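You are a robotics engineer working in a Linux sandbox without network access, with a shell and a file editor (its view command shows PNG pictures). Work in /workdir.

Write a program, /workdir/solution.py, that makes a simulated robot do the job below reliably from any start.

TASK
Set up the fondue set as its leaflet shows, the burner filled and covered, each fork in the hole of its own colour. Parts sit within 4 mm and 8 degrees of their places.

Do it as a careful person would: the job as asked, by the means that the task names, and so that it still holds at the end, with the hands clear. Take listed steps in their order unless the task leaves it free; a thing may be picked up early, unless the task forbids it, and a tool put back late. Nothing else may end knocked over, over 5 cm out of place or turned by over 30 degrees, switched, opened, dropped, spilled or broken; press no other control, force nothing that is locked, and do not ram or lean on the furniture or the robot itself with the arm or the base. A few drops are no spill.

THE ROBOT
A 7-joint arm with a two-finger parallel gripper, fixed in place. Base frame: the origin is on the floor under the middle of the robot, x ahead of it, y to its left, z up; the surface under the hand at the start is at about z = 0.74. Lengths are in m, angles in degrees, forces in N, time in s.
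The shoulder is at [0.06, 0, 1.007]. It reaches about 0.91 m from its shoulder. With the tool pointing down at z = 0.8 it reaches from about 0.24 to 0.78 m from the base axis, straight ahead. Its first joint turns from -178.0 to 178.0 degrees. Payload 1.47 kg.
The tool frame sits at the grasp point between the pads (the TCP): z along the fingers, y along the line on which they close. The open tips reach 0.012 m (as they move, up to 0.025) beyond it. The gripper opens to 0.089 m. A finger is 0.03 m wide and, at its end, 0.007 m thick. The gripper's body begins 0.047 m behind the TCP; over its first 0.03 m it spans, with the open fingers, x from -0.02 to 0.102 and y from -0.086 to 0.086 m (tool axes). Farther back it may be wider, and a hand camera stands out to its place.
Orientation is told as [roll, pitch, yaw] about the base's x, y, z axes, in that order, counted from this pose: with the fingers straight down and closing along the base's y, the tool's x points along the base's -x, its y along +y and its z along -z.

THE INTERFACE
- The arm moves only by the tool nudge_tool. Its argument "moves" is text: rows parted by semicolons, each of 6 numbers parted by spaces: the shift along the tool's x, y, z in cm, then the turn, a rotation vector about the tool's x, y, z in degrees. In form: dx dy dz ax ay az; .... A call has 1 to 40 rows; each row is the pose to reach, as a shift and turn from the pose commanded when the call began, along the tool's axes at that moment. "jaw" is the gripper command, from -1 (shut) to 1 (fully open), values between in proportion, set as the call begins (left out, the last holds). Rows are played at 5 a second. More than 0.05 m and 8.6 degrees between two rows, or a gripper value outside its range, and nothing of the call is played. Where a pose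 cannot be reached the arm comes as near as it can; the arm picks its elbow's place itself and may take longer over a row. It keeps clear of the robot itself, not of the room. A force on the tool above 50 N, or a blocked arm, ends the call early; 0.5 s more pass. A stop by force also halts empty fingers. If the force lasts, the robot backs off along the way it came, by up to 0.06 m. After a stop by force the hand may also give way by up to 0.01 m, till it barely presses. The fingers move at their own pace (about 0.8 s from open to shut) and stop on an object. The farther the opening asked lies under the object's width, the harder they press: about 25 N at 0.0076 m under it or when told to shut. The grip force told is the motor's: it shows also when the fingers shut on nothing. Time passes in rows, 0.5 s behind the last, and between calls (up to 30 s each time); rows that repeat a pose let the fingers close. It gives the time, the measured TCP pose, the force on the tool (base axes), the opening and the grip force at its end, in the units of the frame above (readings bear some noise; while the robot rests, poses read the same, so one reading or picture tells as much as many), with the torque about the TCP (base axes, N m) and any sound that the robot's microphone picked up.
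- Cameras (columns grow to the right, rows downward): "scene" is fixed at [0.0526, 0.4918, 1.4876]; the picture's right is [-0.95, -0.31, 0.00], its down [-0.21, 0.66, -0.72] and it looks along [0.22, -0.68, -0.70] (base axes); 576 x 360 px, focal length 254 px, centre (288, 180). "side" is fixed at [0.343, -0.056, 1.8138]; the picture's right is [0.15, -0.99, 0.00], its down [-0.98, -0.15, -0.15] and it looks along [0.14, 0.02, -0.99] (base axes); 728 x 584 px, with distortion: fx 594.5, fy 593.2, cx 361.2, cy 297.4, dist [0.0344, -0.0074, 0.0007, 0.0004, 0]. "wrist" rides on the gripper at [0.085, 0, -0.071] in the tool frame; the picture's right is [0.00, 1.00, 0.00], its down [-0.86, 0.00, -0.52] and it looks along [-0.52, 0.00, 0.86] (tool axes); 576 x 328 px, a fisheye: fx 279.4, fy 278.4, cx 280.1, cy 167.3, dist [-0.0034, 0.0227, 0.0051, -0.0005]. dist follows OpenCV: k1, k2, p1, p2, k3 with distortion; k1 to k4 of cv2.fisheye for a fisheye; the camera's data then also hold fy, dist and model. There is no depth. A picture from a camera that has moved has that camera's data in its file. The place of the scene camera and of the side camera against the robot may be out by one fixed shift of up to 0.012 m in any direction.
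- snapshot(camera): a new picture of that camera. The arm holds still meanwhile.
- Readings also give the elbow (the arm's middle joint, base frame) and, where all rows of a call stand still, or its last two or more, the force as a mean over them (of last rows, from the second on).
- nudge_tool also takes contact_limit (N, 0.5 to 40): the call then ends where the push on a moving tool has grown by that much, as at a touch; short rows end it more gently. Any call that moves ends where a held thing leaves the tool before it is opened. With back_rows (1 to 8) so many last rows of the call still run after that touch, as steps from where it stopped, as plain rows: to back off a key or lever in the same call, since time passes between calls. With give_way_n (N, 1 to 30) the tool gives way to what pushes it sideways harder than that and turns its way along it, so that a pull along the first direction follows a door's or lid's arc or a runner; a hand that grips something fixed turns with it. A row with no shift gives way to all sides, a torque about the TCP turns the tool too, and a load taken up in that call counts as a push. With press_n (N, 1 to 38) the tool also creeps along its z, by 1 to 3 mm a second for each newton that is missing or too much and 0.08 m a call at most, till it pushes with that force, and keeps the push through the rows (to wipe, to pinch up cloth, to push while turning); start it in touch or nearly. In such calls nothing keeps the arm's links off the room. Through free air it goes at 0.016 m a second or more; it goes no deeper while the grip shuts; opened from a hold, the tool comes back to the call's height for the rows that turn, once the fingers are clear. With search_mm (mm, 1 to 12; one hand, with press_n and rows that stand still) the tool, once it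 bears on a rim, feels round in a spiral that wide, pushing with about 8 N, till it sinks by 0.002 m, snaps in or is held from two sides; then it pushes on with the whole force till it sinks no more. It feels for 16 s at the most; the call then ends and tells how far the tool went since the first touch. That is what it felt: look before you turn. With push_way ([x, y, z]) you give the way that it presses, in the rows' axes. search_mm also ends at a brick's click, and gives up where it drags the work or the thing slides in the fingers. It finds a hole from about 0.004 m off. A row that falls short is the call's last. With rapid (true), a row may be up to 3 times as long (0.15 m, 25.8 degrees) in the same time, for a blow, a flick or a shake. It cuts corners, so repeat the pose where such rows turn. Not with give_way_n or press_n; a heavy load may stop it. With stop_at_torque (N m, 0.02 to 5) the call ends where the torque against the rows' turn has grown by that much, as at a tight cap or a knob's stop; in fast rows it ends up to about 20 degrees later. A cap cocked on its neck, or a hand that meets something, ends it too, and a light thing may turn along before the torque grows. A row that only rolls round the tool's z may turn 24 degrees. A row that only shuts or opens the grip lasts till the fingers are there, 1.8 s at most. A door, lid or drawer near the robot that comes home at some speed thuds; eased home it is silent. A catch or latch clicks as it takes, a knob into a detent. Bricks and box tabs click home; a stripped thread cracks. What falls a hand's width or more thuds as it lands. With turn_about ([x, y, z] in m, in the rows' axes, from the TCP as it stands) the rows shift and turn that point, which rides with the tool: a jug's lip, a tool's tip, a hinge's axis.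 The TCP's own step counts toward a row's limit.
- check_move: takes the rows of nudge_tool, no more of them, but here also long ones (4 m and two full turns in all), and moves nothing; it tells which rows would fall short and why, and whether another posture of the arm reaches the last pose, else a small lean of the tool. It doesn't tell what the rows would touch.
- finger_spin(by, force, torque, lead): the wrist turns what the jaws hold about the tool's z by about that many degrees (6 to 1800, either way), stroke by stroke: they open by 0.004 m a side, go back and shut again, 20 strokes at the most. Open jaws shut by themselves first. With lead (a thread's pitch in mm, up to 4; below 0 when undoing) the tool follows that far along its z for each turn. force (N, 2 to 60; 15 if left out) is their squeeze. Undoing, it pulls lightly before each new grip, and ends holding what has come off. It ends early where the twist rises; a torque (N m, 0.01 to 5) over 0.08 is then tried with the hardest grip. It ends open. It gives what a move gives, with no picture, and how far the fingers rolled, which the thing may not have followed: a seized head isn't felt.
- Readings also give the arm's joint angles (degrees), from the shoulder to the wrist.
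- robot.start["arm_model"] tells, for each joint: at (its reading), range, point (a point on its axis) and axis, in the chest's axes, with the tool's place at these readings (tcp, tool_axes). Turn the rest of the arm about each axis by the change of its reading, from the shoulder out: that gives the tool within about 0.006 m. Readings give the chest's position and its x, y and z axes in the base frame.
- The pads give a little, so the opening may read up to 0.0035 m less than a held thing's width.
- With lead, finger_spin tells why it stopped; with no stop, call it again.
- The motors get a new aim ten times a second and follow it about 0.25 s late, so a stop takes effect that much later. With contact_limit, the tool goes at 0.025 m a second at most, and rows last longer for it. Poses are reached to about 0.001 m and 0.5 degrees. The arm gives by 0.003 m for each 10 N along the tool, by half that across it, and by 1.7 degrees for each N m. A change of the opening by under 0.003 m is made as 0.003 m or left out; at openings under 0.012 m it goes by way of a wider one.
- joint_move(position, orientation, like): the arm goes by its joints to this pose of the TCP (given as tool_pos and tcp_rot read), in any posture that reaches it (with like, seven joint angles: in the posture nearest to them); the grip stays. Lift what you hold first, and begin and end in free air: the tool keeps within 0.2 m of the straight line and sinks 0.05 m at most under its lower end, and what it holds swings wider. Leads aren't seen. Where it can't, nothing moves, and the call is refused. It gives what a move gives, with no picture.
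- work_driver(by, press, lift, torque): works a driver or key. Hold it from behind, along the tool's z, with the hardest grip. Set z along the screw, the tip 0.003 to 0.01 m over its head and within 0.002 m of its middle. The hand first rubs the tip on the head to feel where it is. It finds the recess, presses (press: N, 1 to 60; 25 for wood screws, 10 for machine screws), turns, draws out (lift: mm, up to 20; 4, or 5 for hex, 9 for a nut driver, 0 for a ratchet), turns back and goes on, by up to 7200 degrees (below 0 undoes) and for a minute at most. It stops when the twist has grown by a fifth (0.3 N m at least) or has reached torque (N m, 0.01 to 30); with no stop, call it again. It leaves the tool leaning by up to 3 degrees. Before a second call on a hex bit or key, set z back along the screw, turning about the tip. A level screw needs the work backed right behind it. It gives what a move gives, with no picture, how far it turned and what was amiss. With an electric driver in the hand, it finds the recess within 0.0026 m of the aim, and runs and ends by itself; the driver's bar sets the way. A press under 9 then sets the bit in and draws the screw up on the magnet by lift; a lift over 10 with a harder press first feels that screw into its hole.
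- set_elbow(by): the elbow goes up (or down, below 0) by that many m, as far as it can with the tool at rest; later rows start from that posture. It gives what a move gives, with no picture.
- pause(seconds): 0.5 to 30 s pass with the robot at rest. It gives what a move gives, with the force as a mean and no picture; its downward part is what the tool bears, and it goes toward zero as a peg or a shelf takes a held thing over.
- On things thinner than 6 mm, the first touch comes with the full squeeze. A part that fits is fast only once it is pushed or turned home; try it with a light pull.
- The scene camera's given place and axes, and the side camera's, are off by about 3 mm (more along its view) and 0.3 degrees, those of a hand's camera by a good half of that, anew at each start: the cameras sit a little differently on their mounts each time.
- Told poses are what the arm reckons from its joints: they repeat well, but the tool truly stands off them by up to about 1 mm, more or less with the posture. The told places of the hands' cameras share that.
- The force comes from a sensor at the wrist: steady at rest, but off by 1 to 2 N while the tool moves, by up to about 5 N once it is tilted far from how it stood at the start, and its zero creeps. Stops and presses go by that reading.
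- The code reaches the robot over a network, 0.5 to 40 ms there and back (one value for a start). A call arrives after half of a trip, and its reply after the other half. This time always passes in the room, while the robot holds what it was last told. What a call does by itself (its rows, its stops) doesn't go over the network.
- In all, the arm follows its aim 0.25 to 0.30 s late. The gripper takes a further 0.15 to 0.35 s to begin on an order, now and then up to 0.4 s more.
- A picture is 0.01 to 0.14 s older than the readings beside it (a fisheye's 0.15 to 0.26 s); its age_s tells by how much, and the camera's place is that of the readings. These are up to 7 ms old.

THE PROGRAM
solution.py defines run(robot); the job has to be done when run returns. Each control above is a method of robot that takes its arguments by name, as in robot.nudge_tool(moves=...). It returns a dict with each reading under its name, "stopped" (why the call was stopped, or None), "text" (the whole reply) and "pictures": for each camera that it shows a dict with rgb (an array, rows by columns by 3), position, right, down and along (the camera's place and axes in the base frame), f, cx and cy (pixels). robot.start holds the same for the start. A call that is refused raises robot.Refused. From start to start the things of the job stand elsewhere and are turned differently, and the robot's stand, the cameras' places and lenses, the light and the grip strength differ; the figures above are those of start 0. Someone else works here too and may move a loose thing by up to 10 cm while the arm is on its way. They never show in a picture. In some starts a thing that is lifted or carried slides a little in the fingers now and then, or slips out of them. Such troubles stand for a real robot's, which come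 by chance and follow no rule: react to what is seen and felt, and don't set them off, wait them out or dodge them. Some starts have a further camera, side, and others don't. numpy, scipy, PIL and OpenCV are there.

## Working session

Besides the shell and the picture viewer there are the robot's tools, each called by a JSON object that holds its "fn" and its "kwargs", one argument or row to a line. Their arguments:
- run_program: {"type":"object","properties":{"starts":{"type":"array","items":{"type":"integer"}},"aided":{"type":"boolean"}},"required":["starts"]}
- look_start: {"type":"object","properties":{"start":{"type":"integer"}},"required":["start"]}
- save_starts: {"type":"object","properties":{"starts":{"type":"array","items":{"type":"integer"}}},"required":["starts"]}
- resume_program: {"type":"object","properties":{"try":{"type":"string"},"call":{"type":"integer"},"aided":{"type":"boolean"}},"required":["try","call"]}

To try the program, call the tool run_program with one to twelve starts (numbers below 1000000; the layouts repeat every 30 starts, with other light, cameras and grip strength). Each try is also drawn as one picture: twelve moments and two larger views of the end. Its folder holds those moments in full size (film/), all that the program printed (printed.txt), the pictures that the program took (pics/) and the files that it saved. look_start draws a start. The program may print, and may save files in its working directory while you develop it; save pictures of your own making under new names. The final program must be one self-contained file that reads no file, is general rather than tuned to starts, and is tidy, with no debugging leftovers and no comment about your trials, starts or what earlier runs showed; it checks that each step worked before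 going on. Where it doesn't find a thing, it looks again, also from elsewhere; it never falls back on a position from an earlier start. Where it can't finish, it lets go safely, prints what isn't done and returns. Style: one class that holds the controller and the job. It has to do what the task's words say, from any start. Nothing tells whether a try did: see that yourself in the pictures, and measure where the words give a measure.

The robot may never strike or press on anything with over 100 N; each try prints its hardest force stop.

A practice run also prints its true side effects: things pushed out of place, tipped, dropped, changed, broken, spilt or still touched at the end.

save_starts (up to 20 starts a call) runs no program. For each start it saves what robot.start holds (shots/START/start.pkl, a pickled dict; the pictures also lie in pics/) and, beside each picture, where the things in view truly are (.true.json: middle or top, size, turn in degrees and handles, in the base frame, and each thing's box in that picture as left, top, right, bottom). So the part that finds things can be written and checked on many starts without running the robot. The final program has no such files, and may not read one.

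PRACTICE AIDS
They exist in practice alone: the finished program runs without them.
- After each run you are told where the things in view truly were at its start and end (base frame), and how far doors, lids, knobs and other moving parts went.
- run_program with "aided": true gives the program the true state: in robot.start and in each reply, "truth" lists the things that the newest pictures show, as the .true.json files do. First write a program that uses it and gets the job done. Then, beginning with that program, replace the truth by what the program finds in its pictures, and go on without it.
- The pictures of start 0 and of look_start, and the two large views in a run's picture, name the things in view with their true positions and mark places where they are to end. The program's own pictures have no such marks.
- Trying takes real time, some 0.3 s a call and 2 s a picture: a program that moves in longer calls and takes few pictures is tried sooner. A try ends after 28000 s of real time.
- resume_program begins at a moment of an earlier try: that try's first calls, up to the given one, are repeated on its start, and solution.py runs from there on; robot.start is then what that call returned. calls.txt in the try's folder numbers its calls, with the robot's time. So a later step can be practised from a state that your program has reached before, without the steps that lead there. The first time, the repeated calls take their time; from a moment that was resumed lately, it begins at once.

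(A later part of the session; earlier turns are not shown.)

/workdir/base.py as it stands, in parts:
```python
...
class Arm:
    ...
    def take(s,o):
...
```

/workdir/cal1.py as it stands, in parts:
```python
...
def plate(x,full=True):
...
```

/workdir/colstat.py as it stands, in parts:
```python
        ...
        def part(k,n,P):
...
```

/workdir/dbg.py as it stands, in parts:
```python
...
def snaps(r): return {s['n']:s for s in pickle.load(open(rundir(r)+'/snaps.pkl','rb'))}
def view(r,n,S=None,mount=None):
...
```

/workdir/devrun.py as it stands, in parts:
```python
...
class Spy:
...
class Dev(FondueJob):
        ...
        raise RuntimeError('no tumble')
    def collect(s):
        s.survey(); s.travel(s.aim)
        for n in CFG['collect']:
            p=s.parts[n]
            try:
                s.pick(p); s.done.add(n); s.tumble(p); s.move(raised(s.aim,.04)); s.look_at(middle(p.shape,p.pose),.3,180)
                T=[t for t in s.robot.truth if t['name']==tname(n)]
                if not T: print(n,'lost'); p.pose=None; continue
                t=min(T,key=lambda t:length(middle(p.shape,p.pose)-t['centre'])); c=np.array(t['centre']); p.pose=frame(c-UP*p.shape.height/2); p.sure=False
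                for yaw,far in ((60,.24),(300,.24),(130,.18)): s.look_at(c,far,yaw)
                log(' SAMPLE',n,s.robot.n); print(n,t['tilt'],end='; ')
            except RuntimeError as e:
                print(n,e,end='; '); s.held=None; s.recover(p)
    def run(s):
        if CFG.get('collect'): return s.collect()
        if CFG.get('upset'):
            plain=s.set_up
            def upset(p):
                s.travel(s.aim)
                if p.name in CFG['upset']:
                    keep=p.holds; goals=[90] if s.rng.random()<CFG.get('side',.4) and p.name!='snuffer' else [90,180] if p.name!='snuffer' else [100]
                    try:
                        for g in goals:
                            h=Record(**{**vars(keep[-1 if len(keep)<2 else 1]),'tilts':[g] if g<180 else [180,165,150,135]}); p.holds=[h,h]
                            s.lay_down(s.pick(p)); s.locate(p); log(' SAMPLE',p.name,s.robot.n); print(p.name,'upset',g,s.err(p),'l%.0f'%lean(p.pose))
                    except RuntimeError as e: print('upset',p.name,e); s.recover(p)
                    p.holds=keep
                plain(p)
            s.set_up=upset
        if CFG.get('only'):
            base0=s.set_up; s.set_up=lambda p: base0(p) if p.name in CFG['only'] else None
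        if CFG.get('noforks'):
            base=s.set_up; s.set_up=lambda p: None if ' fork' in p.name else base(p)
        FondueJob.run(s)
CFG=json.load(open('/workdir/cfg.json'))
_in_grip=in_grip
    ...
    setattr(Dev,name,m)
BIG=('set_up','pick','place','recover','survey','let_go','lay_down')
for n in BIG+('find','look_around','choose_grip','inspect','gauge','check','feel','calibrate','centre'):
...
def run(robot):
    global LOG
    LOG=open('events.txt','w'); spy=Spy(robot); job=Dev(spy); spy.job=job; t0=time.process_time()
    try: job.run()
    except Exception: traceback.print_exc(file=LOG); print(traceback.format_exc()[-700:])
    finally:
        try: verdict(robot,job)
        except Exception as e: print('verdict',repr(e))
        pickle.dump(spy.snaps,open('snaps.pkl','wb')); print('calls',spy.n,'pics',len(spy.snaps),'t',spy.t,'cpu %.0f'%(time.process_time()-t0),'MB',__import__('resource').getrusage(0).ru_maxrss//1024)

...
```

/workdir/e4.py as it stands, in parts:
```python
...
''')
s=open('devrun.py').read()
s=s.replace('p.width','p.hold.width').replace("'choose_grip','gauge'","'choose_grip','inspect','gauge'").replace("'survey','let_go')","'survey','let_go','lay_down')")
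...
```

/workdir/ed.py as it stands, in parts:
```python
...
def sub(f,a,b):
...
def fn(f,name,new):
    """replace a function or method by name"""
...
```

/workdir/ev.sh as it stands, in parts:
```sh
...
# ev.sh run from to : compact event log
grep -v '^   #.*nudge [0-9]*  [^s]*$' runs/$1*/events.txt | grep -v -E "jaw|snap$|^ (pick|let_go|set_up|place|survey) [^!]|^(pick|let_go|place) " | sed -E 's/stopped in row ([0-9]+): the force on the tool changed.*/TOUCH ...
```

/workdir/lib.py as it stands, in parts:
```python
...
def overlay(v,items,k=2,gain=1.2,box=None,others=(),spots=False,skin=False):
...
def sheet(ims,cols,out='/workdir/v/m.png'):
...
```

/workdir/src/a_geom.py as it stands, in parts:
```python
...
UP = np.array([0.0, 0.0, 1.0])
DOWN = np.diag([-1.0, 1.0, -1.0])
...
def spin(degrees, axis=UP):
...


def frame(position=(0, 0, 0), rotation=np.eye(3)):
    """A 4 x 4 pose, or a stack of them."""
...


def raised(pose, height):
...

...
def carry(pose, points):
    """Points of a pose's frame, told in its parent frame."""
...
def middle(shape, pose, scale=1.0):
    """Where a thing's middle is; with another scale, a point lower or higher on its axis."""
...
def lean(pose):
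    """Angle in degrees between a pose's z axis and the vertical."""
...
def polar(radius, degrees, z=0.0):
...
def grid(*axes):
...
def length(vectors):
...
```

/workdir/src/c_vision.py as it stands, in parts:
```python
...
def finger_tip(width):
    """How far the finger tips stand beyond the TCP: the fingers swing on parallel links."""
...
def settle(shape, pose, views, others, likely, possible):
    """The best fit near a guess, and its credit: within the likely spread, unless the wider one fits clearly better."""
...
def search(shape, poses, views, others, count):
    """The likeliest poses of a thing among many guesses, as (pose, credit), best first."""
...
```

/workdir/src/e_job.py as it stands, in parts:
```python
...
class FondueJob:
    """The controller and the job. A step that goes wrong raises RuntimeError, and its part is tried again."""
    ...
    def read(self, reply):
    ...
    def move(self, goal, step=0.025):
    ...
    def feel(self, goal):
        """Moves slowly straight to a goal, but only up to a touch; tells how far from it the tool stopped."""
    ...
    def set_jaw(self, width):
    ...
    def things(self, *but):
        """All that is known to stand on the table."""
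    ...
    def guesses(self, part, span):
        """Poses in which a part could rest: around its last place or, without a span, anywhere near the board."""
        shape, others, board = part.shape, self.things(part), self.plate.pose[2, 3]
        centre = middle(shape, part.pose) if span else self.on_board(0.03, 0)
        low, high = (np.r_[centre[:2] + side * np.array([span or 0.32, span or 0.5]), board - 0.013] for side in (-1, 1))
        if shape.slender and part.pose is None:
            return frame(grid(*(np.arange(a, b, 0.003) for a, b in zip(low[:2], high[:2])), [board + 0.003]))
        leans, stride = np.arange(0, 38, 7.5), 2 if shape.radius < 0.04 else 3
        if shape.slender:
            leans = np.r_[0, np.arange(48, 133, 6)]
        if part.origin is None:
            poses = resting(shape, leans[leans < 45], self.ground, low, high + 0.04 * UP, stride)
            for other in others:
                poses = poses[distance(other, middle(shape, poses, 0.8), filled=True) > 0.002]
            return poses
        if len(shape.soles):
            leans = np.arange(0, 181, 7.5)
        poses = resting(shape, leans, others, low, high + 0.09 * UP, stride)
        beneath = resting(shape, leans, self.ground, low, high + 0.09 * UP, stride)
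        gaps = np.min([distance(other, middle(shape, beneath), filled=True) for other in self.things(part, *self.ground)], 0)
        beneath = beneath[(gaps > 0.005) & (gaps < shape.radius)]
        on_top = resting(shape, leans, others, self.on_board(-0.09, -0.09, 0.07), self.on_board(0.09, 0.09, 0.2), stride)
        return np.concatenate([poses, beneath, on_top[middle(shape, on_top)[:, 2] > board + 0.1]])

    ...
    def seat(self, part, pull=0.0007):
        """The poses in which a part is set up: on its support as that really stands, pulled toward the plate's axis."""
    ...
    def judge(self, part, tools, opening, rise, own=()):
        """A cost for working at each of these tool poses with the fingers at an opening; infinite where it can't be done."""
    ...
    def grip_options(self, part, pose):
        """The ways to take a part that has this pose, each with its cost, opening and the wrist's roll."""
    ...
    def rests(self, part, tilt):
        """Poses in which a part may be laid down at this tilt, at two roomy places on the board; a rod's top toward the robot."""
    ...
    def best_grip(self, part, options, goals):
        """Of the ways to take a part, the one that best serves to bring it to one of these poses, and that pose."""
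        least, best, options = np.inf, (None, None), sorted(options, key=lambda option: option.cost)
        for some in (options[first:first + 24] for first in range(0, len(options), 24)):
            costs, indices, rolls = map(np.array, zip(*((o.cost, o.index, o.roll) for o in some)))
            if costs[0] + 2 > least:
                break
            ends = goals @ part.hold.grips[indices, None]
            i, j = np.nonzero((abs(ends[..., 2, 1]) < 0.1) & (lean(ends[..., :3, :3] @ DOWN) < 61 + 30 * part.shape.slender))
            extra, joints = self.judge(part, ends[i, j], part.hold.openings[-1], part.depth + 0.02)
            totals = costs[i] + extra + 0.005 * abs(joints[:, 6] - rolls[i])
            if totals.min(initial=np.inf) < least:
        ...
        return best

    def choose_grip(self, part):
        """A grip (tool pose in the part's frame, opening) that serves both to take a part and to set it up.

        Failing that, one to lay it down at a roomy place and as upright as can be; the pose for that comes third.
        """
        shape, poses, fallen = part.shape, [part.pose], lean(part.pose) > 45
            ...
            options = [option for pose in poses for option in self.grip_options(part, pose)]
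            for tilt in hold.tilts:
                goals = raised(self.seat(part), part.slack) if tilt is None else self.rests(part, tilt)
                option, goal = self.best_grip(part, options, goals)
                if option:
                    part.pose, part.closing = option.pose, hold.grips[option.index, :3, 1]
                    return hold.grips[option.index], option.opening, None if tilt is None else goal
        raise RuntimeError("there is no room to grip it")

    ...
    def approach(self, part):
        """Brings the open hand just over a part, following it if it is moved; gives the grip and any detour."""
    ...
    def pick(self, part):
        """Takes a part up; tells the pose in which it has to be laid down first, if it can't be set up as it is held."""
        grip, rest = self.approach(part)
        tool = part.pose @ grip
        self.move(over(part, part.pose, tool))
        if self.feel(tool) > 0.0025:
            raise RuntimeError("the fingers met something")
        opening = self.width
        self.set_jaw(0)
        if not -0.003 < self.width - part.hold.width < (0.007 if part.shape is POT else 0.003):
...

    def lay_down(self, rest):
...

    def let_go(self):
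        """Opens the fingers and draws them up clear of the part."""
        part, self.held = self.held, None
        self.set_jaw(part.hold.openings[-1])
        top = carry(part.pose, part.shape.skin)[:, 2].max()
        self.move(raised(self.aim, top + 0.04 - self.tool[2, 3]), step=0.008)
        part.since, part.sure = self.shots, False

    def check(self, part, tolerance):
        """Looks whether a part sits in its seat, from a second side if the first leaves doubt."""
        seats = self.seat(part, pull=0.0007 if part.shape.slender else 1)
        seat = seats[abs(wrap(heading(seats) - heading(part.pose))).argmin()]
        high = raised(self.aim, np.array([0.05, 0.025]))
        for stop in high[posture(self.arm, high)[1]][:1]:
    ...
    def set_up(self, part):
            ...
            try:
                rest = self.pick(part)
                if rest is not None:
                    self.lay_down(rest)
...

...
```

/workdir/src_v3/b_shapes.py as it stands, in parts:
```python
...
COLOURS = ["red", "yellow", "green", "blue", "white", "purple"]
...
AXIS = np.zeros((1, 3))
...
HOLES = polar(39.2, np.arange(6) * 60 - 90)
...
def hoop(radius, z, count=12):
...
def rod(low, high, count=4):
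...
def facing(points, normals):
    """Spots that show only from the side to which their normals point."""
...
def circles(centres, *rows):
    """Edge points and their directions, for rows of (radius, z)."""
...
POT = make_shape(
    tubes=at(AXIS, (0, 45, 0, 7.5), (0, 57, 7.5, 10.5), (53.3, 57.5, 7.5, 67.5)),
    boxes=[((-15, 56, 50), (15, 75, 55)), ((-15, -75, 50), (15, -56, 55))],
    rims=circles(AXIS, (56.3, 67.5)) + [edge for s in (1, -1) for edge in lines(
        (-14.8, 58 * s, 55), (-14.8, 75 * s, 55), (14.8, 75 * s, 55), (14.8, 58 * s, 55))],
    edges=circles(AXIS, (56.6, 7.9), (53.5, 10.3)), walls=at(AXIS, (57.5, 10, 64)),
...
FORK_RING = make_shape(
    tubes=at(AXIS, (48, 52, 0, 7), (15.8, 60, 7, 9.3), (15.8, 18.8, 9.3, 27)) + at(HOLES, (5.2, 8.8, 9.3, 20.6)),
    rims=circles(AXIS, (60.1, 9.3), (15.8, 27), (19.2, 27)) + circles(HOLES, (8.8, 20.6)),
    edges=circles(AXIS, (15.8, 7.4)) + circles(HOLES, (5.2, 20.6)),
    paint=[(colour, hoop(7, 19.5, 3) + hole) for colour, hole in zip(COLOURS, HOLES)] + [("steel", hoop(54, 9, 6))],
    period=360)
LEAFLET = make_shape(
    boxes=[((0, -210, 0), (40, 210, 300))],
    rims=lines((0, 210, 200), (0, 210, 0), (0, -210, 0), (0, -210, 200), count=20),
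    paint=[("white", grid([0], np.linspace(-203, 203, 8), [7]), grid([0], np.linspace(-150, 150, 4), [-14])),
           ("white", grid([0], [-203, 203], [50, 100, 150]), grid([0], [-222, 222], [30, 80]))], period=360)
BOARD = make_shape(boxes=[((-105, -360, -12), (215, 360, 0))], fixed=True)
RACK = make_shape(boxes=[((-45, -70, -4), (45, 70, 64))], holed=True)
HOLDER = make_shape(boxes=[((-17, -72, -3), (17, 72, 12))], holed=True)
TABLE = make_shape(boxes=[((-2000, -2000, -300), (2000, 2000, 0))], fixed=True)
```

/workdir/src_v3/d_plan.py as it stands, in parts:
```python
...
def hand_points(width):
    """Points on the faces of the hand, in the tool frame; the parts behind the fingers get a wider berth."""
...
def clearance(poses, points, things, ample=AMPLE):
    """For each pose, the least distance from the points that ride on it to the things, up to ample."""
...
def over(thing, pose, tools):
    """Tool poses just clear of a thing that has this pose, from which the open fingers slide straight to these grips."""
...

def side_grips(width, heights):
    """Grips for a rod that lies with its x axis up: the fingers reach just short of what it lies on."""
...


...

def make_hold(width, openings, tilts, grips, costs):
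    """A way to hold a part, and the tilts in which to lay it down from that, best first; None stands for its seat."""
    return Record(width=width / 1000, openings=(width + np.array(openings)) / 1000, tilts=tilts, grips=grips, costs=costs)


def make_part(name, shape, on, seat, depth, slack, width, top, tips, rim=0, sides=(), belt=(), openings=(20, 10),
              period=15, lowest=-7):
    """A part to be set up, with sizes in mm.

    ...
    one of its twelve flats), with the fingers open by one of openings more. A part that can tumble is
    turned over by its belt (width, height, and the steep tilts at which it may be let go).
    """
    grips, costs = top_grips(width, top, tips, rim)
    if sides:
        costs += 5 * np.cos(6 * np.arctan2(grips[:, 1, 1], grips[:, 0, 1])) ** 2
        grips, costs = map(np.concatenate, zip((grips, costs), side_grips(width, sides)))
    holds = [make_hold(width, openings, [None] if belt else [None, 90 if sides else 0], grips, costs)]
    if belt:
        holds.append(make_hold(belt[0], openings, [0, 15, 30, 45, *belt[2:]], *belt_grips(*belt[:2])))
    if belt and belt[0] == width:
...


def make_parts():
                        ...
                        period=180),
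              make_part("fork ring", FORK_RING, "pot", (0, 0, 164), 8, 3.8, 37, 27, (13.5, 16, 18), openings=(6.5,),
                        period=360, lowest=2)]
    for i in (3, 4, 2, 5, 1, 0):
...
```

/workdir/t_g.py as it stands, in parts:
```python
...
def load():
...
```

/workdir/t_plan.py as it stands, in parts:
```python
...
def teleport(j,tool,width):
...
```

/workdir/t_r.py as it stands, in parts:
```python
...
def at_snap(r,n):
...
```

View /workdir/v/m.png

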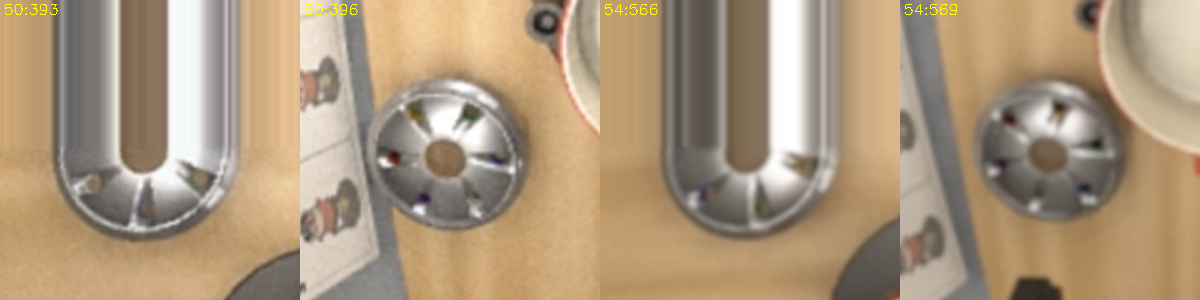

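```bash
cd /workdir && export OMP_NUM_THREADS=1 && python3 - <<'E'
from ed import *
sub(B,'''    paint=[(colour, hoop(7, 19.5, 3) + hole) for colour, hole in zip(COLOURS, HOLES)] + [("steel", hoop(54, 9, 6))],
    period=360)''','''    soles=circles(AXIS, (60.1, 6.9), (15.7, 6.9), (51.5, -0.1)),
    paint=[*((colour, facing(hoop(7, 19.5, 3) + hole, UP)) for colour, hole in zip(COLOURS, HOLES)),
           ("steel", hoop(54, 9, 6)), ("steel", facing(hoop(27, 7, 6), -UP), facing(hoop(9, 7, 4), -UP))], period=360)''')
sub(E,'''            leans = np.arange(0, 181, 7.5)
''','''            leans = np.r_[leans, 180] if shape.period else np.arange(0, 181, 7.5)
''')
fn(D,'side_grips','''def side_grips(width, heights, depth):
    """Grips for a rod that lies with its x axis up, with the finger tips that deep under its top."""
    azimuth, pitch, height = grid([90, 270], [55, -55, 70, -70, 90, -90], heights).T
    rotation = spin(azimuth - 90) @ DOWN @ spin(pitch, [0, 1, 0])
    sine, cosine = abs(np.sin(np.radians(pitch))), np.cos(np.radians(pitch))
    ahead = (depth - width / 2 - 15 * cosine) / sine / 1000 - finger_tip(width / 1000)
    return (frame(np.outer(height, UP) / 1000 + rotation[:, :, 2] * ahead[:, None], rotation),
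            20 + 0.1 * abs(abs(pitch) - 75) + 0.1 * abs(height - heights[0]))''')
sub(D,'''def make_hold(width, openings, tilts, grips, costs):
    """A way to hold a part, and the tilts in which to lay it down from that, best first; None stands for its seat."""
''','''def skirt_grips(width, radius, floor):
    """Slanting grips on the low wall under a part that lies upside down, with a corner of the finger tips at floor."""
    azimuth, pitch, side = grid(np.arange(0, 360, 30), [55, -55, 42, -42, 30, -30], [1, -1]).T
    corner = np.outer(np.sign(pitch), [-0.015, 0, 0]) + UP * finger_tip(width / 1000)
    return (frame(polar(side * radius, azimuth, floor) / 1000, spin(azimuth - 90) @ spin(pitch, [0, 1, 0])) @ frame(-corner),
            0.05 * abs(pitch))


def make_hold(width, openings, tilts, grips, costs):
    """A way to hold a part, and the tilts in which to lay it down from that, best first.

    None stands for its seat. Without tilts the part is only caged between the open fingers, to be shoved aside.
    """
''')
sub(D,'''sides=(), belt=(), openings=(20, 10),
              period=15, lowest=-7):''','''sides=(), belt=(), skirt=(),
              openings=(20, 10), period=15, lowest=-7):''')
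sub(D,'''    turned over by its belt (width, height, and the steep tilts at which it may be let go).
''','''    turned over by its belt (width, height, and the steep tilts at which it may be let go) or by its skirt
    (width, radius, floor).
''')
sub(D,'side_grips(width, sides)))','side_grips(width, sides, width - 2.2)))')
sub(D,'''    if belt:
        holds.append(''','''    if sides:
        holds += [make_hold(width, [10], [], *side_grips(width, sides, depth)) for depth in (6, 3)]
    if skirt:
        holds.append(make_hold(skirt[0], [14], [60, 72], *skirt_grips(*skirt)))
    if belt:
        holds.append(''')
sub(D,'''openings=(6.5,),
                        period=360, lowest=2)]''','''skirt=(4, 50, 5.8),
                        openings=(6.5,), period=360, lowest=2)]''')
sub(E,'''            for tilt in hold.tilts:
                goals = raised(self.seat(part), part.slack) if tilt is None else self.rests(part, tilt)
                option, goal = self.best_grip(part, options, goals)
                if option:
                    part.pose, part.closing = option.pose, hold.grips[option.index, :3, 1]
                    return hold.grips[option.index], option.opening, None if tilt is None else goal
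''','''            option, rest = None if hold.tilts else min(options, key=lambda option: option.cost, default=None), None
            for tilt in hold.tilts:
                if not option and tilt is None:
                    option = self.best_grip(part, options, raised(self.seat(part), part.slack))[0]
                elif not option:
                    option, rest = self.best_grip(part, options, self.rests(part, tilt))
            if option:
                part.pose, part.closing = option.pose, hold.grips[option.index, :3, 1]
                return hold.grips[option.index], option.opening, rest
''')
fn(E,'pick','''    def straddle(self, part, grip):
        """Lowers the open fingers to both sides of a part."""
        self.move(over(part, part.pose, part.pose @ grip))
        if self.feel(part.pose @ grip) > 0.0025:
            raise RuntimeError("the fingers met something")

    def shove(self, part):
        """Pushes a rod that lies between the open fingers aside, to where it has most room."""
        shifts = frame(np.outer([-0.035, -0.022, 0.022, 0.035], self.aim[:3, 1] * [1, 1, 0]))
        room = clearance(frame(carry(shifts @ part.pose, rod(0, part.shape.height, 8))), AXIS, self.things(part, *self.ground[1:]))
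        fine = clearance(shifts @ self.aim, hand_points(self.width), self.things(part)) > 0
        self.feel(shifts[(room.mean(1) + room.min(1) + fine).argmax()] @ self.aim)
        self.draw_off(part)

    def pick(self, part, grip):
        opening = self.width
        self.set_jaw(0)
        if not -0.003 < self.width - part.hold.width < (0.007 if part.shape is POT else 0.003):
            self.set_jaw(opening)
            raise RuntimeError("the grip missed")
        part.origin, self.held, self.in_hand = part.pose, part, np.linalg.inv(grip)
        self.move(raised(self.aim, 0.016), step=0.006)''')
fn(E,'let_go','''    def let_go(self):
        """Opens the fingers; a fork ring on its edge topples toward them, so they back out from under it."""
        part, self.held = self.held, None
        self.set_jaw(part.hold.openings[-1])
        if part.shape is FORK_RING and lean(part.pose) > 45:
            self.move(self.aim @ frame(-0.07 * UP), step=0.006)
        self.draw_off(part)

    def draw_off(self, part):
        """Draws the fingers up clear of a part, which then has to be looked at anew."""
        top = carry(part.pose, part.shape.skin)[:, 2].max()
        self.move(raised(self.aim, top + 0.04 - self.tool[2, 3]), step=0.008)
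        part.since, part.sure = self.shots, False''')
sub(E,'''                rest = self.pick(part)
                if rest is not None:''','''                grip, rest = self.approach(part)
                self.straddle(part, grip)
                if not part.hold.tilts:
                    self.shove(part)
                    continue
                self.pick(part, grip)
                if rest is not None:''')
sub(E,'''        Failing that, one to lay it down at a roomy place and as upright as can be; the pose for that comes third.
''','''        Failing that, one to lay it down at a roomy place and as upright as can be (the pose for that comes third),
        or at last one to shove it.
''')
s=open('devrun.py').read()
s=s.replace("s.pick(p); s.done.add(n)","s.take(p); s.done.add(n)").replace("s.lay_down(s.pick(p))","s.lay_down(s.take(p))").replace("    def collect(s):","    def take(s,p):\n        g,r=s.approach(p); s.straddle(p,g); s.pick(p,g); return r\n    def collect(s):")
s=s.replace("BIG=('set_up','pick',","BIG=('set_up','approach','shove','pick',")
s=s.replace("        FondueJob.run(s)\n","""        if CFG.get('state'):
            r,n=CFG['state']; S={x['n']:x for x in pickle.load(open(f'/workdir/runs/{r}/snaps.pkl','rb'))}; x=S[n]
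            def restore():
                s.plate.pose=x['plate']; s.mount=x['mount']; s.ground+=[Record(shape=BOARD,pose=s.plate.pose),Record(shape=TABLE,pose=raised(s.plate.pose,-.012))]
                s.furniture=[Record(shape=sh,pose=p) for sh,p in zip((LEAFLET,RACK,HOLDER),x['furniture'])]
                for k,(p,sure,placed) in x['parts'].items():
                    q=s.parts[k]; q.pose,q.sure,q.placed=p,sure,placed
                    if not sure and not placed: q.origin=p
            s.survey=restore; base1=s.set_up; s.set_up=lambda p: None if p.placed else base1(p)
        FondueJob.run(s)
""")
open('devrun.py','w').write(s)
E
cat > t_n.py <<'E'
from t_r import *
for r,n,name in (('031_start55',515,'leg 3'),('031_start49',414,'leg 2')):
    j=at_snap(r,n); p=j.parts[name]; t0=time.time(); g,o,rest=j.choose_grip(p); print(name,[h is p.hold for h in p.holds],lean((p.pose@g)[:3,:3]@DOWN),o,rest,time.time()-t0)
    teleport(j,p.pose@g,o); j.feel=lambda goal: setattr(p,'pose',goal@np.linalg.inv(g)) or print(' shift',goal[:3,3]-j.aim[:3,3]); j.draw_off=lambda p:0; j.shove(p)
    g,o,rest=j.choose_grip(p); print(name,[h is p.hold for h in p.holds],lean((p.pose@g)[:3,:3]@DOWN),o,rest is None)
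for r,N in (('031_start50',[393,396,400]),('031_start54',[566,569,573])):
  for k in (1,2,3):
    j=at_snap(r,N[0]); S=snaps(r); p=j.parts['fork ring']; p.origin=p.pose; j.views=[view(r,n,S) for n in N[:k]]; j.shots=k; t0=time.time()
    t=[t for t in S[N[1]]['truth'] if t['name']=='fork ring'][0]
    F=search(p.shape,j.guesses(p,.14),j.views,j.things(p),6); print(r,k,' | '.join('%.2f %.0fmm l%d'%(m,1000*length(middle(p.shape,q)-t['centre']),lean(q)) for q,m in F),'%.0fs'%(time.time()-t0))
  p.pose=F[0][0]; print(middle(p.shape,p.pose)-t['centre']); t0=time.time(); g,o,rest=j.choose_grip(p); print('pick',lean((p.pose@g)[:3,:3]@DOWN),(p.pose@g)[2,0],'put',lean((rest@g)[:3,:3]@DOWN),lean(rest),rest[:3,3],time.time()-t0)
E
python3 t_n.py
```

```text
leg 3 [False, True, False] 0.0 0.0268 None 0.2946956157684326
 shift [-0.0201  0.0287  0.    ]
leg 3 [True, False, False] 20.000000000000032 0.0368 True
leg 2 [False, True, False] 16.38464500393022 0.0268 None 0.29500389099121094
 shift [-0.0273  0.0219  0.    ]
leg 2 [True, False, False] 41.10579789887977 0.0368 True
031_start50 1 0.24 224mm l147 | 0.19 240mm l138 | 0.14 171mm l180 | 0.08 304mm l64 | 0.03 217mm l136 | 0.00 228mm l179 12s
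031_start50 2 0.52 3mm l180 | 0.18 250mm l179 | 0.17 267mm l180 | 0.04 164mm l180 | 0.00 212mm l180 | 0.00 212mm l180 14s
031_start50 3 0.56 3mm l179 | 0.24 249mm l173 | 0.06 157mm l129 | 0.04 219mm l156 | 0.04 237mm l142 | 0.00 210mm l179 16s
[0.001  0.0026 0.0005]Traceback (most recent call last):
  File "/workdir/t_n.py", line 11, in <module>
    p.pose=F[0][0]; print(middle(p.shape,p.pose)-t['centre']); t0=time.time(); g,o,rest=j.choose_grip(p); print('pick',lean((p.pose@g)[:3,:3]@DOWN),(p.pose@g)[2,0],'put',lean((rest@g)[:3,:3]@DOWN),lean(rest),rest[:3,3],time.time()-t0)
                                                                                        ~~~~~~~~~~~~~^^^
  File "/workdir/src/e_job.py", line 389, in choose_grip
    raise RuntimeError("there is no room to grip it")
RuntimeError: there is no room to grip it
```

```bash
cd /workdir && export OMP_NUM_THREADS=1 && cat > t_n.py <<'E'
from t_r import *
ims=[]
for r,N in (('031_start50',[393,396,400]),('031_start54',[566,569,573])):
    j=at_snap(r,N[0]); S=snaps(r); p=j.parts['fork ring']; p.origin=p.pose; j.views=[view(r,n,S) for n in N]; j.shots=3; t0=time.time()
    t=[t for t in S[N[1]]['truth'] if t['name']=='fork ring'][0]; p.pose=frame(np.array(t['centre'])+UP*.0135,DOWN); 
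    p.pose,m=settle(p.shape,p.pose,j.views,j.things(p),LEVEL,FREE); print(t,m,middle(p.shape,p.pose)-t['centre'])
    ims+=[overlay(v,[(p.shape,p.pose)],k=4,box=400) for v in j.views[1:]]
    p.hold=p.holds[1]; T=p.pose@p.hold.grips; print('own',np.unique(clearance(T,hand_points(p.hold.openings[0]),[p]).round(4)),'ground',np.unique(clearance(T,hand_points(.004),j.ground).round(3)))
    O=j.grip_options(p,p.pose); print(len(O),sorted({(round(lean((p.pose@p.hold.grips[o.index])[:3,:3]@DOWN)),int(np.sign((p.pose@p.hold.grips[o.index])[2,0]))) for o in O}))
    for tilt in (60,72,78):
        G=j.rests(p,tilt); E=G@p.hold.grips[[o.index for o in O],None]; E=E[(abs(E[...,2,1])<.1)&(lean(E[...,:3,:3]@DOWN)<91)]; c=j.judge(p,E,.018,.03)[0]
        print(tilt,len(E),sorted({(round(lean(e[:3,:3]@DOWN)),int(np.sign(e[2,0])),bool(x<np.inf)) for e,x in zip(E,c)}))
sheet(ims,4)
E
python3 t_n.py
```

```text
{'name': 'fork ring', 'centre': [0.708, 0.129, 0.765], 'size': [0.116, 0.116, 0.027], 'yaw': -1.0, 'tilt': 180, 'foot_top_z': [0.752, 0.779]} 0.5507617150872305 [0.001  0.0024 0.    ]
own [0.0008 0.0009] ground [-0.008 -0.003  0.001  0.007  0.01   0.012  0.019  0.021]
35 [(30, -1), (30, 1), (42, -1), (42, 1), (55, 1)]
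60 840 [(65, -1, False), (78, -1, False), (78, 1, False), (78, 1, True), (90, -1, False), (90, 1, False)]
72 840 [(53, -1, False), (66, -1, False), (66, 1, False), (66, 1, True), (78, -1, False), (78, 1, False), (78, 1, True)]
78 840 [(47, -1, False), (47, -1, True), (60, -1, False), (60, 1, False), (60, 1, True), (72, -1, False), (72, 1, False), (72, 1, True)]
{'name': 'fork ring', 'centre': [0.683, 0.345, 0.765], 'size': [0.116, 0.116, 0.027], 'yaw': -48.0, 'tilt': 180, 'foot_top_z': [0.752, 0.779]} 0.5201835230651808 [0.0002 0.0003 0.    ]
own [0.0008 0.0009] ground [-0.008 -0.003  0.005  0.007  0.01   0.012  0.019  0.021]
30 [(30, -1), (30, 1), (42, -1), (42, 1), (55, 1)]
60 720 [(65, -1, False), (78, -1, False), (78, 1, False), (78, 1, True), (90, -1, False), (90, 1, False)]
72 720 [(53, -1, False), (66, -1, False), (66, 1, False), (66, 1, True), (78, -1, False), (78, 1, False), (78, 1, True)]
78 720 [(47, -1, False), (47, -1, True), (60, -1, False), (60, 1, False), (60, 1, True), (72, -1, False), (72, 1, False), (72, 1, True)]
```

View /workdir/v/m.png

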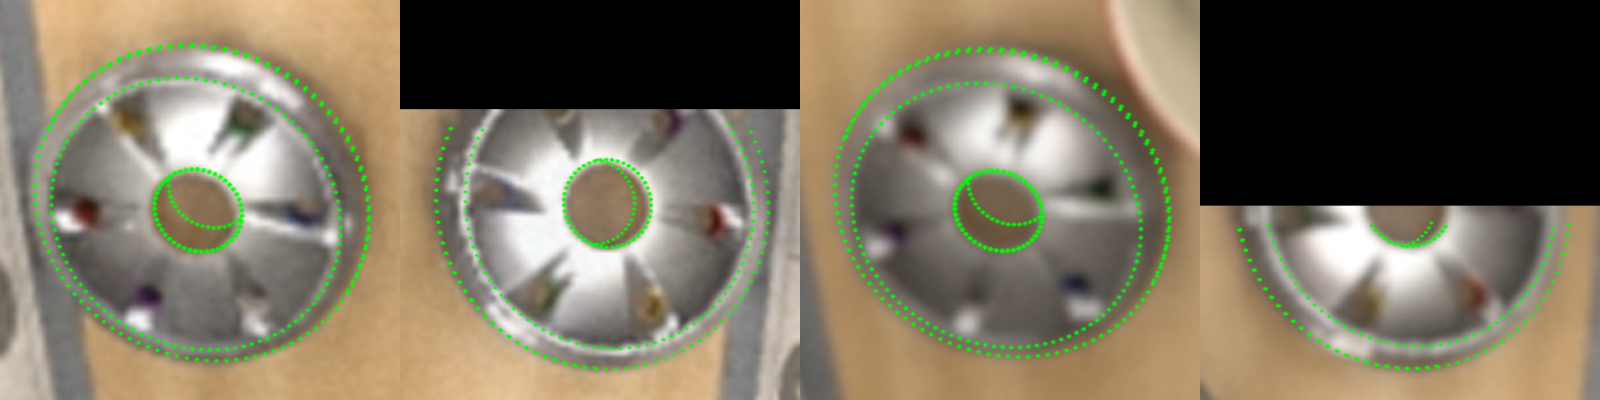

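```bash
cd /workdir && python3 - <<'E'
from ed import *
sub(E,'''            i, j = np.nonzero((abs(ends[..., 2, 1]) < 0.1) & (lean(ends[..., :3, :3] @ DOWN) < 61 + 30 * part.shape.slender))
''','''            steepest = 61 if part.shape.radius < 0.045 else 91
            i, j = np.nonzero((abs(ends[..., 2, 1]) < 0.1) & (lean(ends[..., :3, :3] @ DOWN) < steepest))
''')
sub(D,'make_hold(skirt[0], [14], [60, 72]','make_hold(skirt[0], [14], [68, 76]')
sub(D,'skirt=(4, 50, 5.8)','skirt=(3, 50.5, 5.7)')
s=open('devrun.py').read()
s=s.replace("spy=Spy(robot); job=Dev(spy)","""spy=Spy(robot)
    if CFG.get('state'):
        print(sorted(robot.start)); old=pickle.load(open('/workdir/shots/0/start.pkl','rb')); spy.start={**old,**robot.start}
        if 'wrist' not in spy.start['pictures']: spy.start['pictures']=old['pictures']
    job=Dev(spy)""")
open('devrun.py','w').write(s)
E
sed -n 386,395p runs/031_start50/calls.txt | cut -c1-100; echo '{"state":["031_start50",393],"noforks":1}' > cfg.json; cat solution.py
```

```text
386 674.2 s nudge_tool
387 675.8 s nudge_tool
388 677.9 s nudge_tool
389 679.0 s nudge_tool
390 680.6 s nudge_tool
391 682.3 s nudge_tool
392 683.2 s nudge_tool
393 683.3 s snapshot
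394 698.6 s nudge_tool
395 699.5 s nudge_tool
import sys
sys.path.insert(0,'/workdir')
from devrun import run
```

{"fn": "resume_program", "kwargs": {
  "try": "031_start50",
  "call": 392,
  "aided": true
}}

```text
start 50: the program ran to its end; ended at 872 s after 75 calls; force stops 0; side effects: none; picture: runs/032_start50/film.png
truly, at the start (base frame, m): burner cup middle [0.751, -0.302, 0.764], turned -38.0 degrees; fuel gel insert middle [0.595, -0.308, 0.767], turned 168.0 degrees; brass burner collar middle [0.575, -0.179, 0.764], turned -94.0 degrees; snuffer middle [0.673, -0.302, 0.764], turned -161.0 degrees; iron leg middle [0.48, 0.275, 0.805], turned -90.0 degrees; iron leg middle [0.48, 0.225, 0.805], turned -90.0 degrees; iron leg middle [0.48, 0.175, 0.805], turned -90.0 degrees; iron pot ring middle [0.59, 0.21, 0.758], turned -90.0 degrees; fondue pot middle [0.662, 0.385, 0.783], turned 3.0 degrees; fork ring middle [0.704, 0.12, 0.765], turned -90.0 degrees; red fondue fork middle [0.73, -0.17, 0.821], turned -90.0 degrees; yellow fondue fork middle [0.68, -0.215, 0.821], turned -90.0 degrees; green fondue fork middle [0.68, -0.125, 0.821], turned -90.0 degrees; blue fondue fork middle [0.73, -0.215, 0.821], turned -90.0 degrees; white fondue fork middle [0.68, -0.17, 0.821], turned -90.0 degrees; purple fondue fork middle [0.73, -0.125, 0.821], turned -90.0 degrees
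truly, at the end (base frame, m): burner cup middle [0.55, 0.01, 0.773], turned -1.0 degrees; fuel gel insert middle [0.551, 0.01, 0.78], turned -162.0 degrees; brass burner collar middle [0.551, 0.01, 0.79], turned -92.0 degrees; snuffer middle [0.55, 0.009, 0.809], turned -130.0 degrees; iron leg middle [0.515, 0.071, 0.812], turned -120.0 degrees; iron leg middle [0.515, -0.051, 0.812], turned -135.0 degrees; iron leg middle [0.62, 0.01, 0.812], turned -120.0 degrees; iron pot ring middle [0.56, 0.011, 0.857], turned -90.0 degrees; fondue pot middle [0.551, 0.009, 0.889], turned -91.0 degrees; fork ring middle [0.551, 0.011, 0.929], turned -90.0 degrees; red fondue fork middle [0.73, -0.17, 0.821], turned -90.0 degrees; yellow fondue fork middle [0.68, -0.215, 0.821], turned -90.0 degrees; green fondue fork middle [0.68, -0.125, 0.821], turned -90.0 degrees; blue fondue fork middle [0.73, -0.215, 0.821], turned -90.0 degrees; white fondue fork middle [0.68, -0.17, 0.821], turned -90.0 degrees; purple fondue fork middle [0.73, -0.125, 0.821], turned -90.0 degrees
['arm_model', 'chest axes', 'chest position', 'elbow', 'ft_force', 'grasp_force', 'joint angles', "joints allow a turn about the tool's z of", 'mean force', 'pictures', 'stopped', 't', 'tcp_rot', 'text', 'tool_pos', 'truth', 'width', 'wrist_torque']
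The fondue set is set up.
worst 1.4 
calls 73 pics 15 t 871.6 cpu 71 MB 269
```

```bash
cd /workdir && grep -v -E "snap$|nudge 2  " runs/032_start50/events.txt | sed -E 's/ +/ /g; s/stopped in row ([0-9]+): the force on the tool changed.*/TOUCH \1/' | cut -c1-150 | sed -n '14,48p'
```

```text
 find fork ring [708.5 130.2 765.8] l180 h0 ERR [0.5 1.2 0.8] tilt 180 yaw -1 True 0.68 0.25 0.17 0.67 0.07 0.66 0.64 0.04 0.05 15.9s
 inspect fork ring [708.5 130.2 765.8] l180 h0 ERR [0.5 1.2 0.8] tilt 180 yaw -1 17.1s
 choose_grip fork ring [708.5 130.2 765.8] l180 h0 ERR [0.5 1.2 0.8] tilt 180 yaw -1 pitch 138 open 17 hold 1 rest [665.1 176.8 805.1] l68 0.3s
 #17 t751 nudge 3 {'jaw': -0.618} [696.7 165.3 905. ] [ -0.4 -14.9 -69.9] w17.2 F [0.4 0.6 0.3] J3 37 J7 -74 
 #18 t757 nudge 18 [527.2 93.9 974.9] [ -0.2 -28.4 175.8] w17.2 F [0.4 0.9 0.3] J3 24 J7 19 
 #19 t762 nudge 18 [750.7 101.7 875.6] [ 0.1 -42. 61.7] w17.2 F [1.2 0.1 0.5] J3 13 J7 86 
 look_around fork ring [708.8 129.9 765.8] l180 h27 ERR [0.8 0.9 0.8] tilt 180 yaw -1 e0.74 e0.80 0.71 0.3s
 #22 t765 nudge 6 [751.1 102. 816.6] [ 0. -42. 61.9] w17.2 F [0.3 0.7 0.5] J3 14 J7 81 
 look_around fork ring [708.5 129.9 765.8] l180 h0 ERR [0.5 0.9 0.8] tilt 180 yaw -1 e0.62 e0.67 0.63 0.3s
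 approach fork ring [708.5 129.9 765.8] l180 h0 ERR [0.5 0.9 0.8] tilt 180 yaw -1 45.5s
 #25 t767 nudge 1 [749.8 100.9 816.3] [ 0.1 -42. 60.3] w17.2 F [0.8 0.5 0.6] J3 14 J7 81 
 #26 t770 nudge 15 {'contact_limit': 4} [750. 100.3 801.6] [ 0. -42. 60.3] w17.2 F [0.9 0.2 0.5] J3 14 J7 80 
 feel left 0.2 0.0s
pick fork ring ...
 #27 t772 nudge 3 {'jaw': -1.0} [750.1 100.1 801.6] [ 0. -41.9 60.4] w2.0 F [0.8 0. 0.5] J3 14 J7 80 
 #28 t773 nudge 3 [749.8 100.9 816.7] [ 0. -41.9 60.4] w2.0 F [ 0.3 0.5 -1. ] J3 14 J7 81 
 pick fork ring [708.3 130.2 780.9] l180 h150 ERR [ 0.3 1.2 15.9] tilt 180 yaw -1 0.0s
lay_down ...
 #30 t777 nudge 12 [723.5 163.4 868.9] [-0.1 16.1 91.1] w2.4 F [ 0.4 0.7 -1.3] J3 -12 J7 107 
 #31 t780 nudge 11 [697.9 221.9 848. ] [ -0.2 69.9 119.6] w2.0 F [ 0.4 0.5 -0.6] J3 -31 J7 118 
 #33 t788 nudge 31 {'contact_limit': 4} [697.4 221.9 793.6] [ 1.1 70.4 120.8] w2.4 F [0.4 1.5 2.3] J3 -30 J7 121 
 feel left 0.4 0.0s
let_go ...
 #34 t790 nudge 3 {'jaw': -0.618} [697.4 221.7 792.7] [ 0.1 70. 119.8] w16.8 F [0.3 0.7 0.4] J3 -30 J7 121 
 #35 t792 nudge 12 [664.9 278.7 816.5] [ 0.1 69.9 119.9] w16.8 F [0.9 0.5 0.2] J3 -29 J7 119 
 #36 t795 nudge 11 [664.8 278.5 897.8] [ 0.2 69.9 120. ] w16.8 F [0.6 0.5 0.7] J3 -28 J7 115 
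 let_go 0.0s
 lay_down 0.3s
approach fork ring ...
 #37 t800 nudge 18 [686.6 167.1 993. ] [ 0.1 0.2 -179.8] w16.8 F [0.5 1. 0.6] J3 0 J7 15 
 find fork ring [640.3 167.1 765.8] l0 h84 ERR [0.3 1.1 0.8] tilt 0 yaw -6 True 0.37 0.15 0.1 0.64 0.33 0.1 0.01 0.05 0.16 10.4s
 #40 t814 nudge 12 [652.8 133.6 905.2] [ 0.3 -14.9 109.9] w16.8 F [0.8 0.5 1. ] J3 -8 J7 69 
 look_around fork ring [640.3 167.1 765.8] l0 h84 ERR [0.3 1.1 0.8] tilt 0 yaw -6 0.1s
 #43 t818 nudge 11 [651.6 159.3 908.3] [ -2.9 -5.1 -179.4] w16.8 F [0.4 0.6 0.4] J3 2 J7 12 
 look_around fork ring [640.3 167.1 765.8] l0 h84 ERR [0.3 1.1 0.8] tilt 0 yaw -6 0.1s
```

View /workdir/runs/032_start50/film.png

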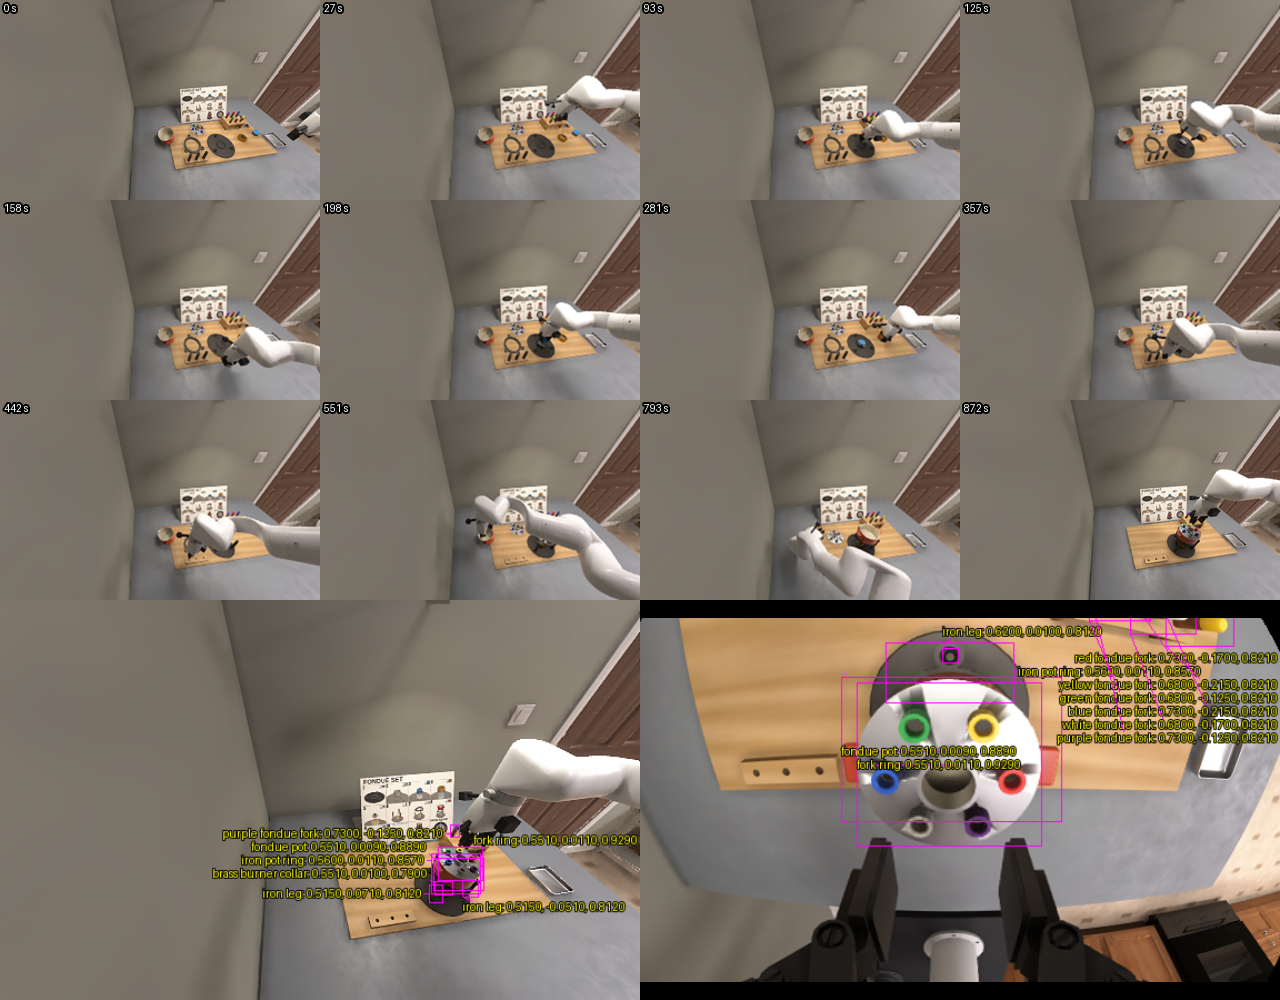

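```bash
cd /workdir && python3 - <<'E'
from ed import *
sub(D,'skirt=(3, 50.5, 5.7)','skirt=(2.3, 50.7, 5.7)')
s=open('devrun.py').read()
s=s.replace("""            r,n=CFG['state']; S={x['n']:x for x in pickle.load(open(f'/workdir/runs/{r}/snaps.pkl','rb'))}; x=S[n]
""","""            x=min(({x['n']:x for x in pickle.load(open(f'/workdir/runs/{r}/snaps.pkl','rb'))}[n] for r,n in CFG['state']),key=lambda x:length(x['tool'][:3,3]-s.tool[:3,3]))
            lost=[k for k,(p,sure,placed) in x['parts'].items() if not placed][:CFG.get('count',1)]
""").replace("None if p.placed else base1(p)","base1(p) if p.name in lost else None")
s=s.replace("""        print(sorted(robot.start)); old=pickle.load(open('/workdir/shots/0/start.pkl','rb')); spy.start={**old,**robot.start}
        if 'wrist' not in spy.start['pictures']: spy.start['pictures']=old['pictures']
""","        pass\n")
open('devrun.py','w').write(s)
E
echo '{"state":[["031_start54",566],["031_start49",301],["031_start55",393],["031_start46",273]]}' > cfg.json
```

```text
(no output)
```

{"fn": "resume_program", "kwargs": {
  "try": "031_start49",
  "call": 300,
  "aided": true
}}

```text
start 49: the program crashed; ended at 524 s after 0 calls; force stops 0; side effects: none; picture: runs/033_start49/film.png
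truly, at the start (base frame, m): burner cup middle [0.592, -0.191, 0.764], turned 177.0 degrees; fuel gel insert middle [0.697, 0.115, 0.767], turned 90.0 degrees; brass burner collar middle [0.58, -0.04, 0.764], turned -90.0 degrees; snuffer middle [0.472, -0.189, 0.764], turned 20.0 degrees; iron leg middle [0.48, 0.375, 0.805], turned -90.0 degrees; iron leg middle [0.48, 0.325, 0.805], turned -90.0 degrees; iron leg middle [0.48, 0.275, 0.805], turned -90.0 degrees; iron pot ring middle [0.59, 0.31, 0.758], turned -90.0 degrees; fondue pot middle [0.702, 0.388, 0.785], turned -90.0 degrees; fork ring middle [0.704, 0.22, 0.765], turned -90.0 degrees; red fondue fork middle [0.73, -0.07, 0.821], turned -90.0 degrees; yellow fondue fork middle [0.68, -0.115, 0.821], turned -90.0 degrees; green fondue fork middle [0.68, -0.025, 0.821], turned -90.0 degrees; blue fondue fork middle [0.73, -0.115, 0.821], turned -90.0 degrees; white fondue fork middle [0.68, -0.07, 0.821], turned -90.0 degrees; purple fondue fork middle [0.73, -0.025, 0.821], turned -90.0 degrees
truly, at the end (base frame, m): burner cup middle [0.55, 0.111, 0.773], turned 179.0 degrees; fuel gel insert middle [0.55, 0.11, 0.78], turned 60.0 degrees; brass burner collar middle [0.549, 0.11, 0.79], turned -99.0 degrees; snuffer middle [0.549, 0.11, 0.809], turned 21.0 degrees; iron leg middle [0.48, 0.375, 0.805], turned -90.0 degrees; iron leg middle [0.465, 0.163, 0.76], turned 143.0 degrees; iron leg middle [0.62, 0.111, 0.812], turned -146.0 degrees; iron pot ring middle [0.59, 0.31, 0.758], turned -90.0 degrees; fondue pot middle [0.702, 0.388, 0.785], turned -90.0 degrees; fork ring middle [0.704, 0.22, 0.765], turned -90.0 degrees; red fondue fork middle [0.73, -0.07, 0.821], turned -90.0 degrees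; yellow fondue fork middle [0.68, -0.115, 0.821], turned -90.0 degrees; green fondue fork middle [0.68, -0.025, 0.821], turned -90.0 degrees; blue fondue fork middle [0.73, -0.115, 0.821], turned -90.0 degrees; white fondue fork middle [0.68, -0.07, 0.821], turned -90.0 degrees; purple fondue fork middle [0.73, -0.025, 0.821], turned -90.0 degrees
Traceback (most recent call last):
  File "/workdir/devrun.py", line 158, in run
    job=Dev(spy); spy.job=job; t0=time.process_time()
  File "/workdir/src/e_job.py", line 39, in __init__
    picture = start["pictures"]["wrist"]
              ~~~~~~~~~~~~~~~~~^^^^^^^^^
KeyError: 'wrist'
```

{"fn": "resume_program", "kwargs": {
  "try": "031_start55",
  "call": 392,
  "aided": true
}}

```text
start 55: the program crashed; ended at 715 s after 0 calls; force stops 0; side effects: none; picture: runs/034_start55/film.png
truly, at the start (base frame, m): burner cup middle [0.436, -0.395, 0.761], turned -135.0 degrees; fuel gel insert middle [0.609, -0.27, 0.767], turned 13.0 degrees; brass burner collar middle [0.751, -0.413, 0.764], turned 92.0 degrees; snuffer middle [0.62, -0.373, 0.764], turned 70.0 degrees; iron leg middle [0.48, 0.175, 0.805], turned -90.0 degrees; iron leg middle [0.48, 0.125, 0.805], turned -90.0 degrees; iron leg middle [0.48, 0.075, 0.805], turned -90.0 degrees; iron pot ring middle [0.59, 0.11, 0.758], turned -90.0 degrees; fondue pot middle [0.613, 0.286, 0.783], turned 173.0 degrees; fork ring middle [0.704, 0.02, 0.765], turned -90.0 degrees; red fondue fork middle [0.73, -0.27, 0.821], turned -90.0 degrees; yellow fondue fork middle [0.68, -0.315, 0.821], turned -90.0 degrees; green fondue fork middle [0.68, -0.225, 0.821], turned -90.0 degrees; blue fondue fork middle [0.73, -0.315, 0.821],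 turned -90.0 degrees; white fondue fork middle [0.68, -0.27, 0.821], turned -90.0 degrees; purple fondue fork middle [0.73, -0.225, 0.821], turned -90.0 degrees
truly, at the end (base frame, m): burner cup middle [0.55, -0.09, 0.773], turned -63.0 degrees; fuel gel insert middle [0.549, -0.09, 0.78], turned -48.0 degrees; brass burner collar middle [0.549, -0.089, 0.79], turned 106.0 degrees; snuffer middle [0.549, -0.089, 0.809], turned 90.0 degrees; iron leg middle [0.545, 0.198, 0.761], turned -55.0 degrees; iron leg middle [0.515, -0.149, 0.812], turned -132.0 degrees; iron leg middle [0.619, -0.089, 0.812], turned -106.0 degrees; iron pot ring middle [0.59, 0.11, 0.758], turned -90.0 degrees; fondue pot middle [0.616, 0.29, 0.782], turned 174.0 degrees; fork ring middle [0.704, 0.02, 0.765], turned -90.0 degrees; red fondue fork middle [0.729, -0.269, 0.821], turned -76.0 degrees; yellow fondue fork middle [0.678, -0.313, 0.823], turned -84.0 degrees; green fondue fork middle [0.679, -0.224, 0.821], turned -86.0 degrees; blue fondue fork middle [0.73, -0.314, 0.821], turned -90.0 degrees; white fondue fork middle [0.68, -0.269, 0.821], turned -89.0 degrees; purple fondue fork middle [0.729, -0.224, 0.821], turned -78.0 degrees
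Traceback (most recent call last):
  File "/workdir/devrun.py", line 158, in run
    job=Dev(spy); spy.job=job; t0=time.process_time()
  File "/workdir/src/e_job.py", line 39, in __init__
    picture = start["pictures"]["wrist"]
              ~~~~~~~~~~~~~~~~~^^^^^^^^^
KeyError: 'wrist'
```

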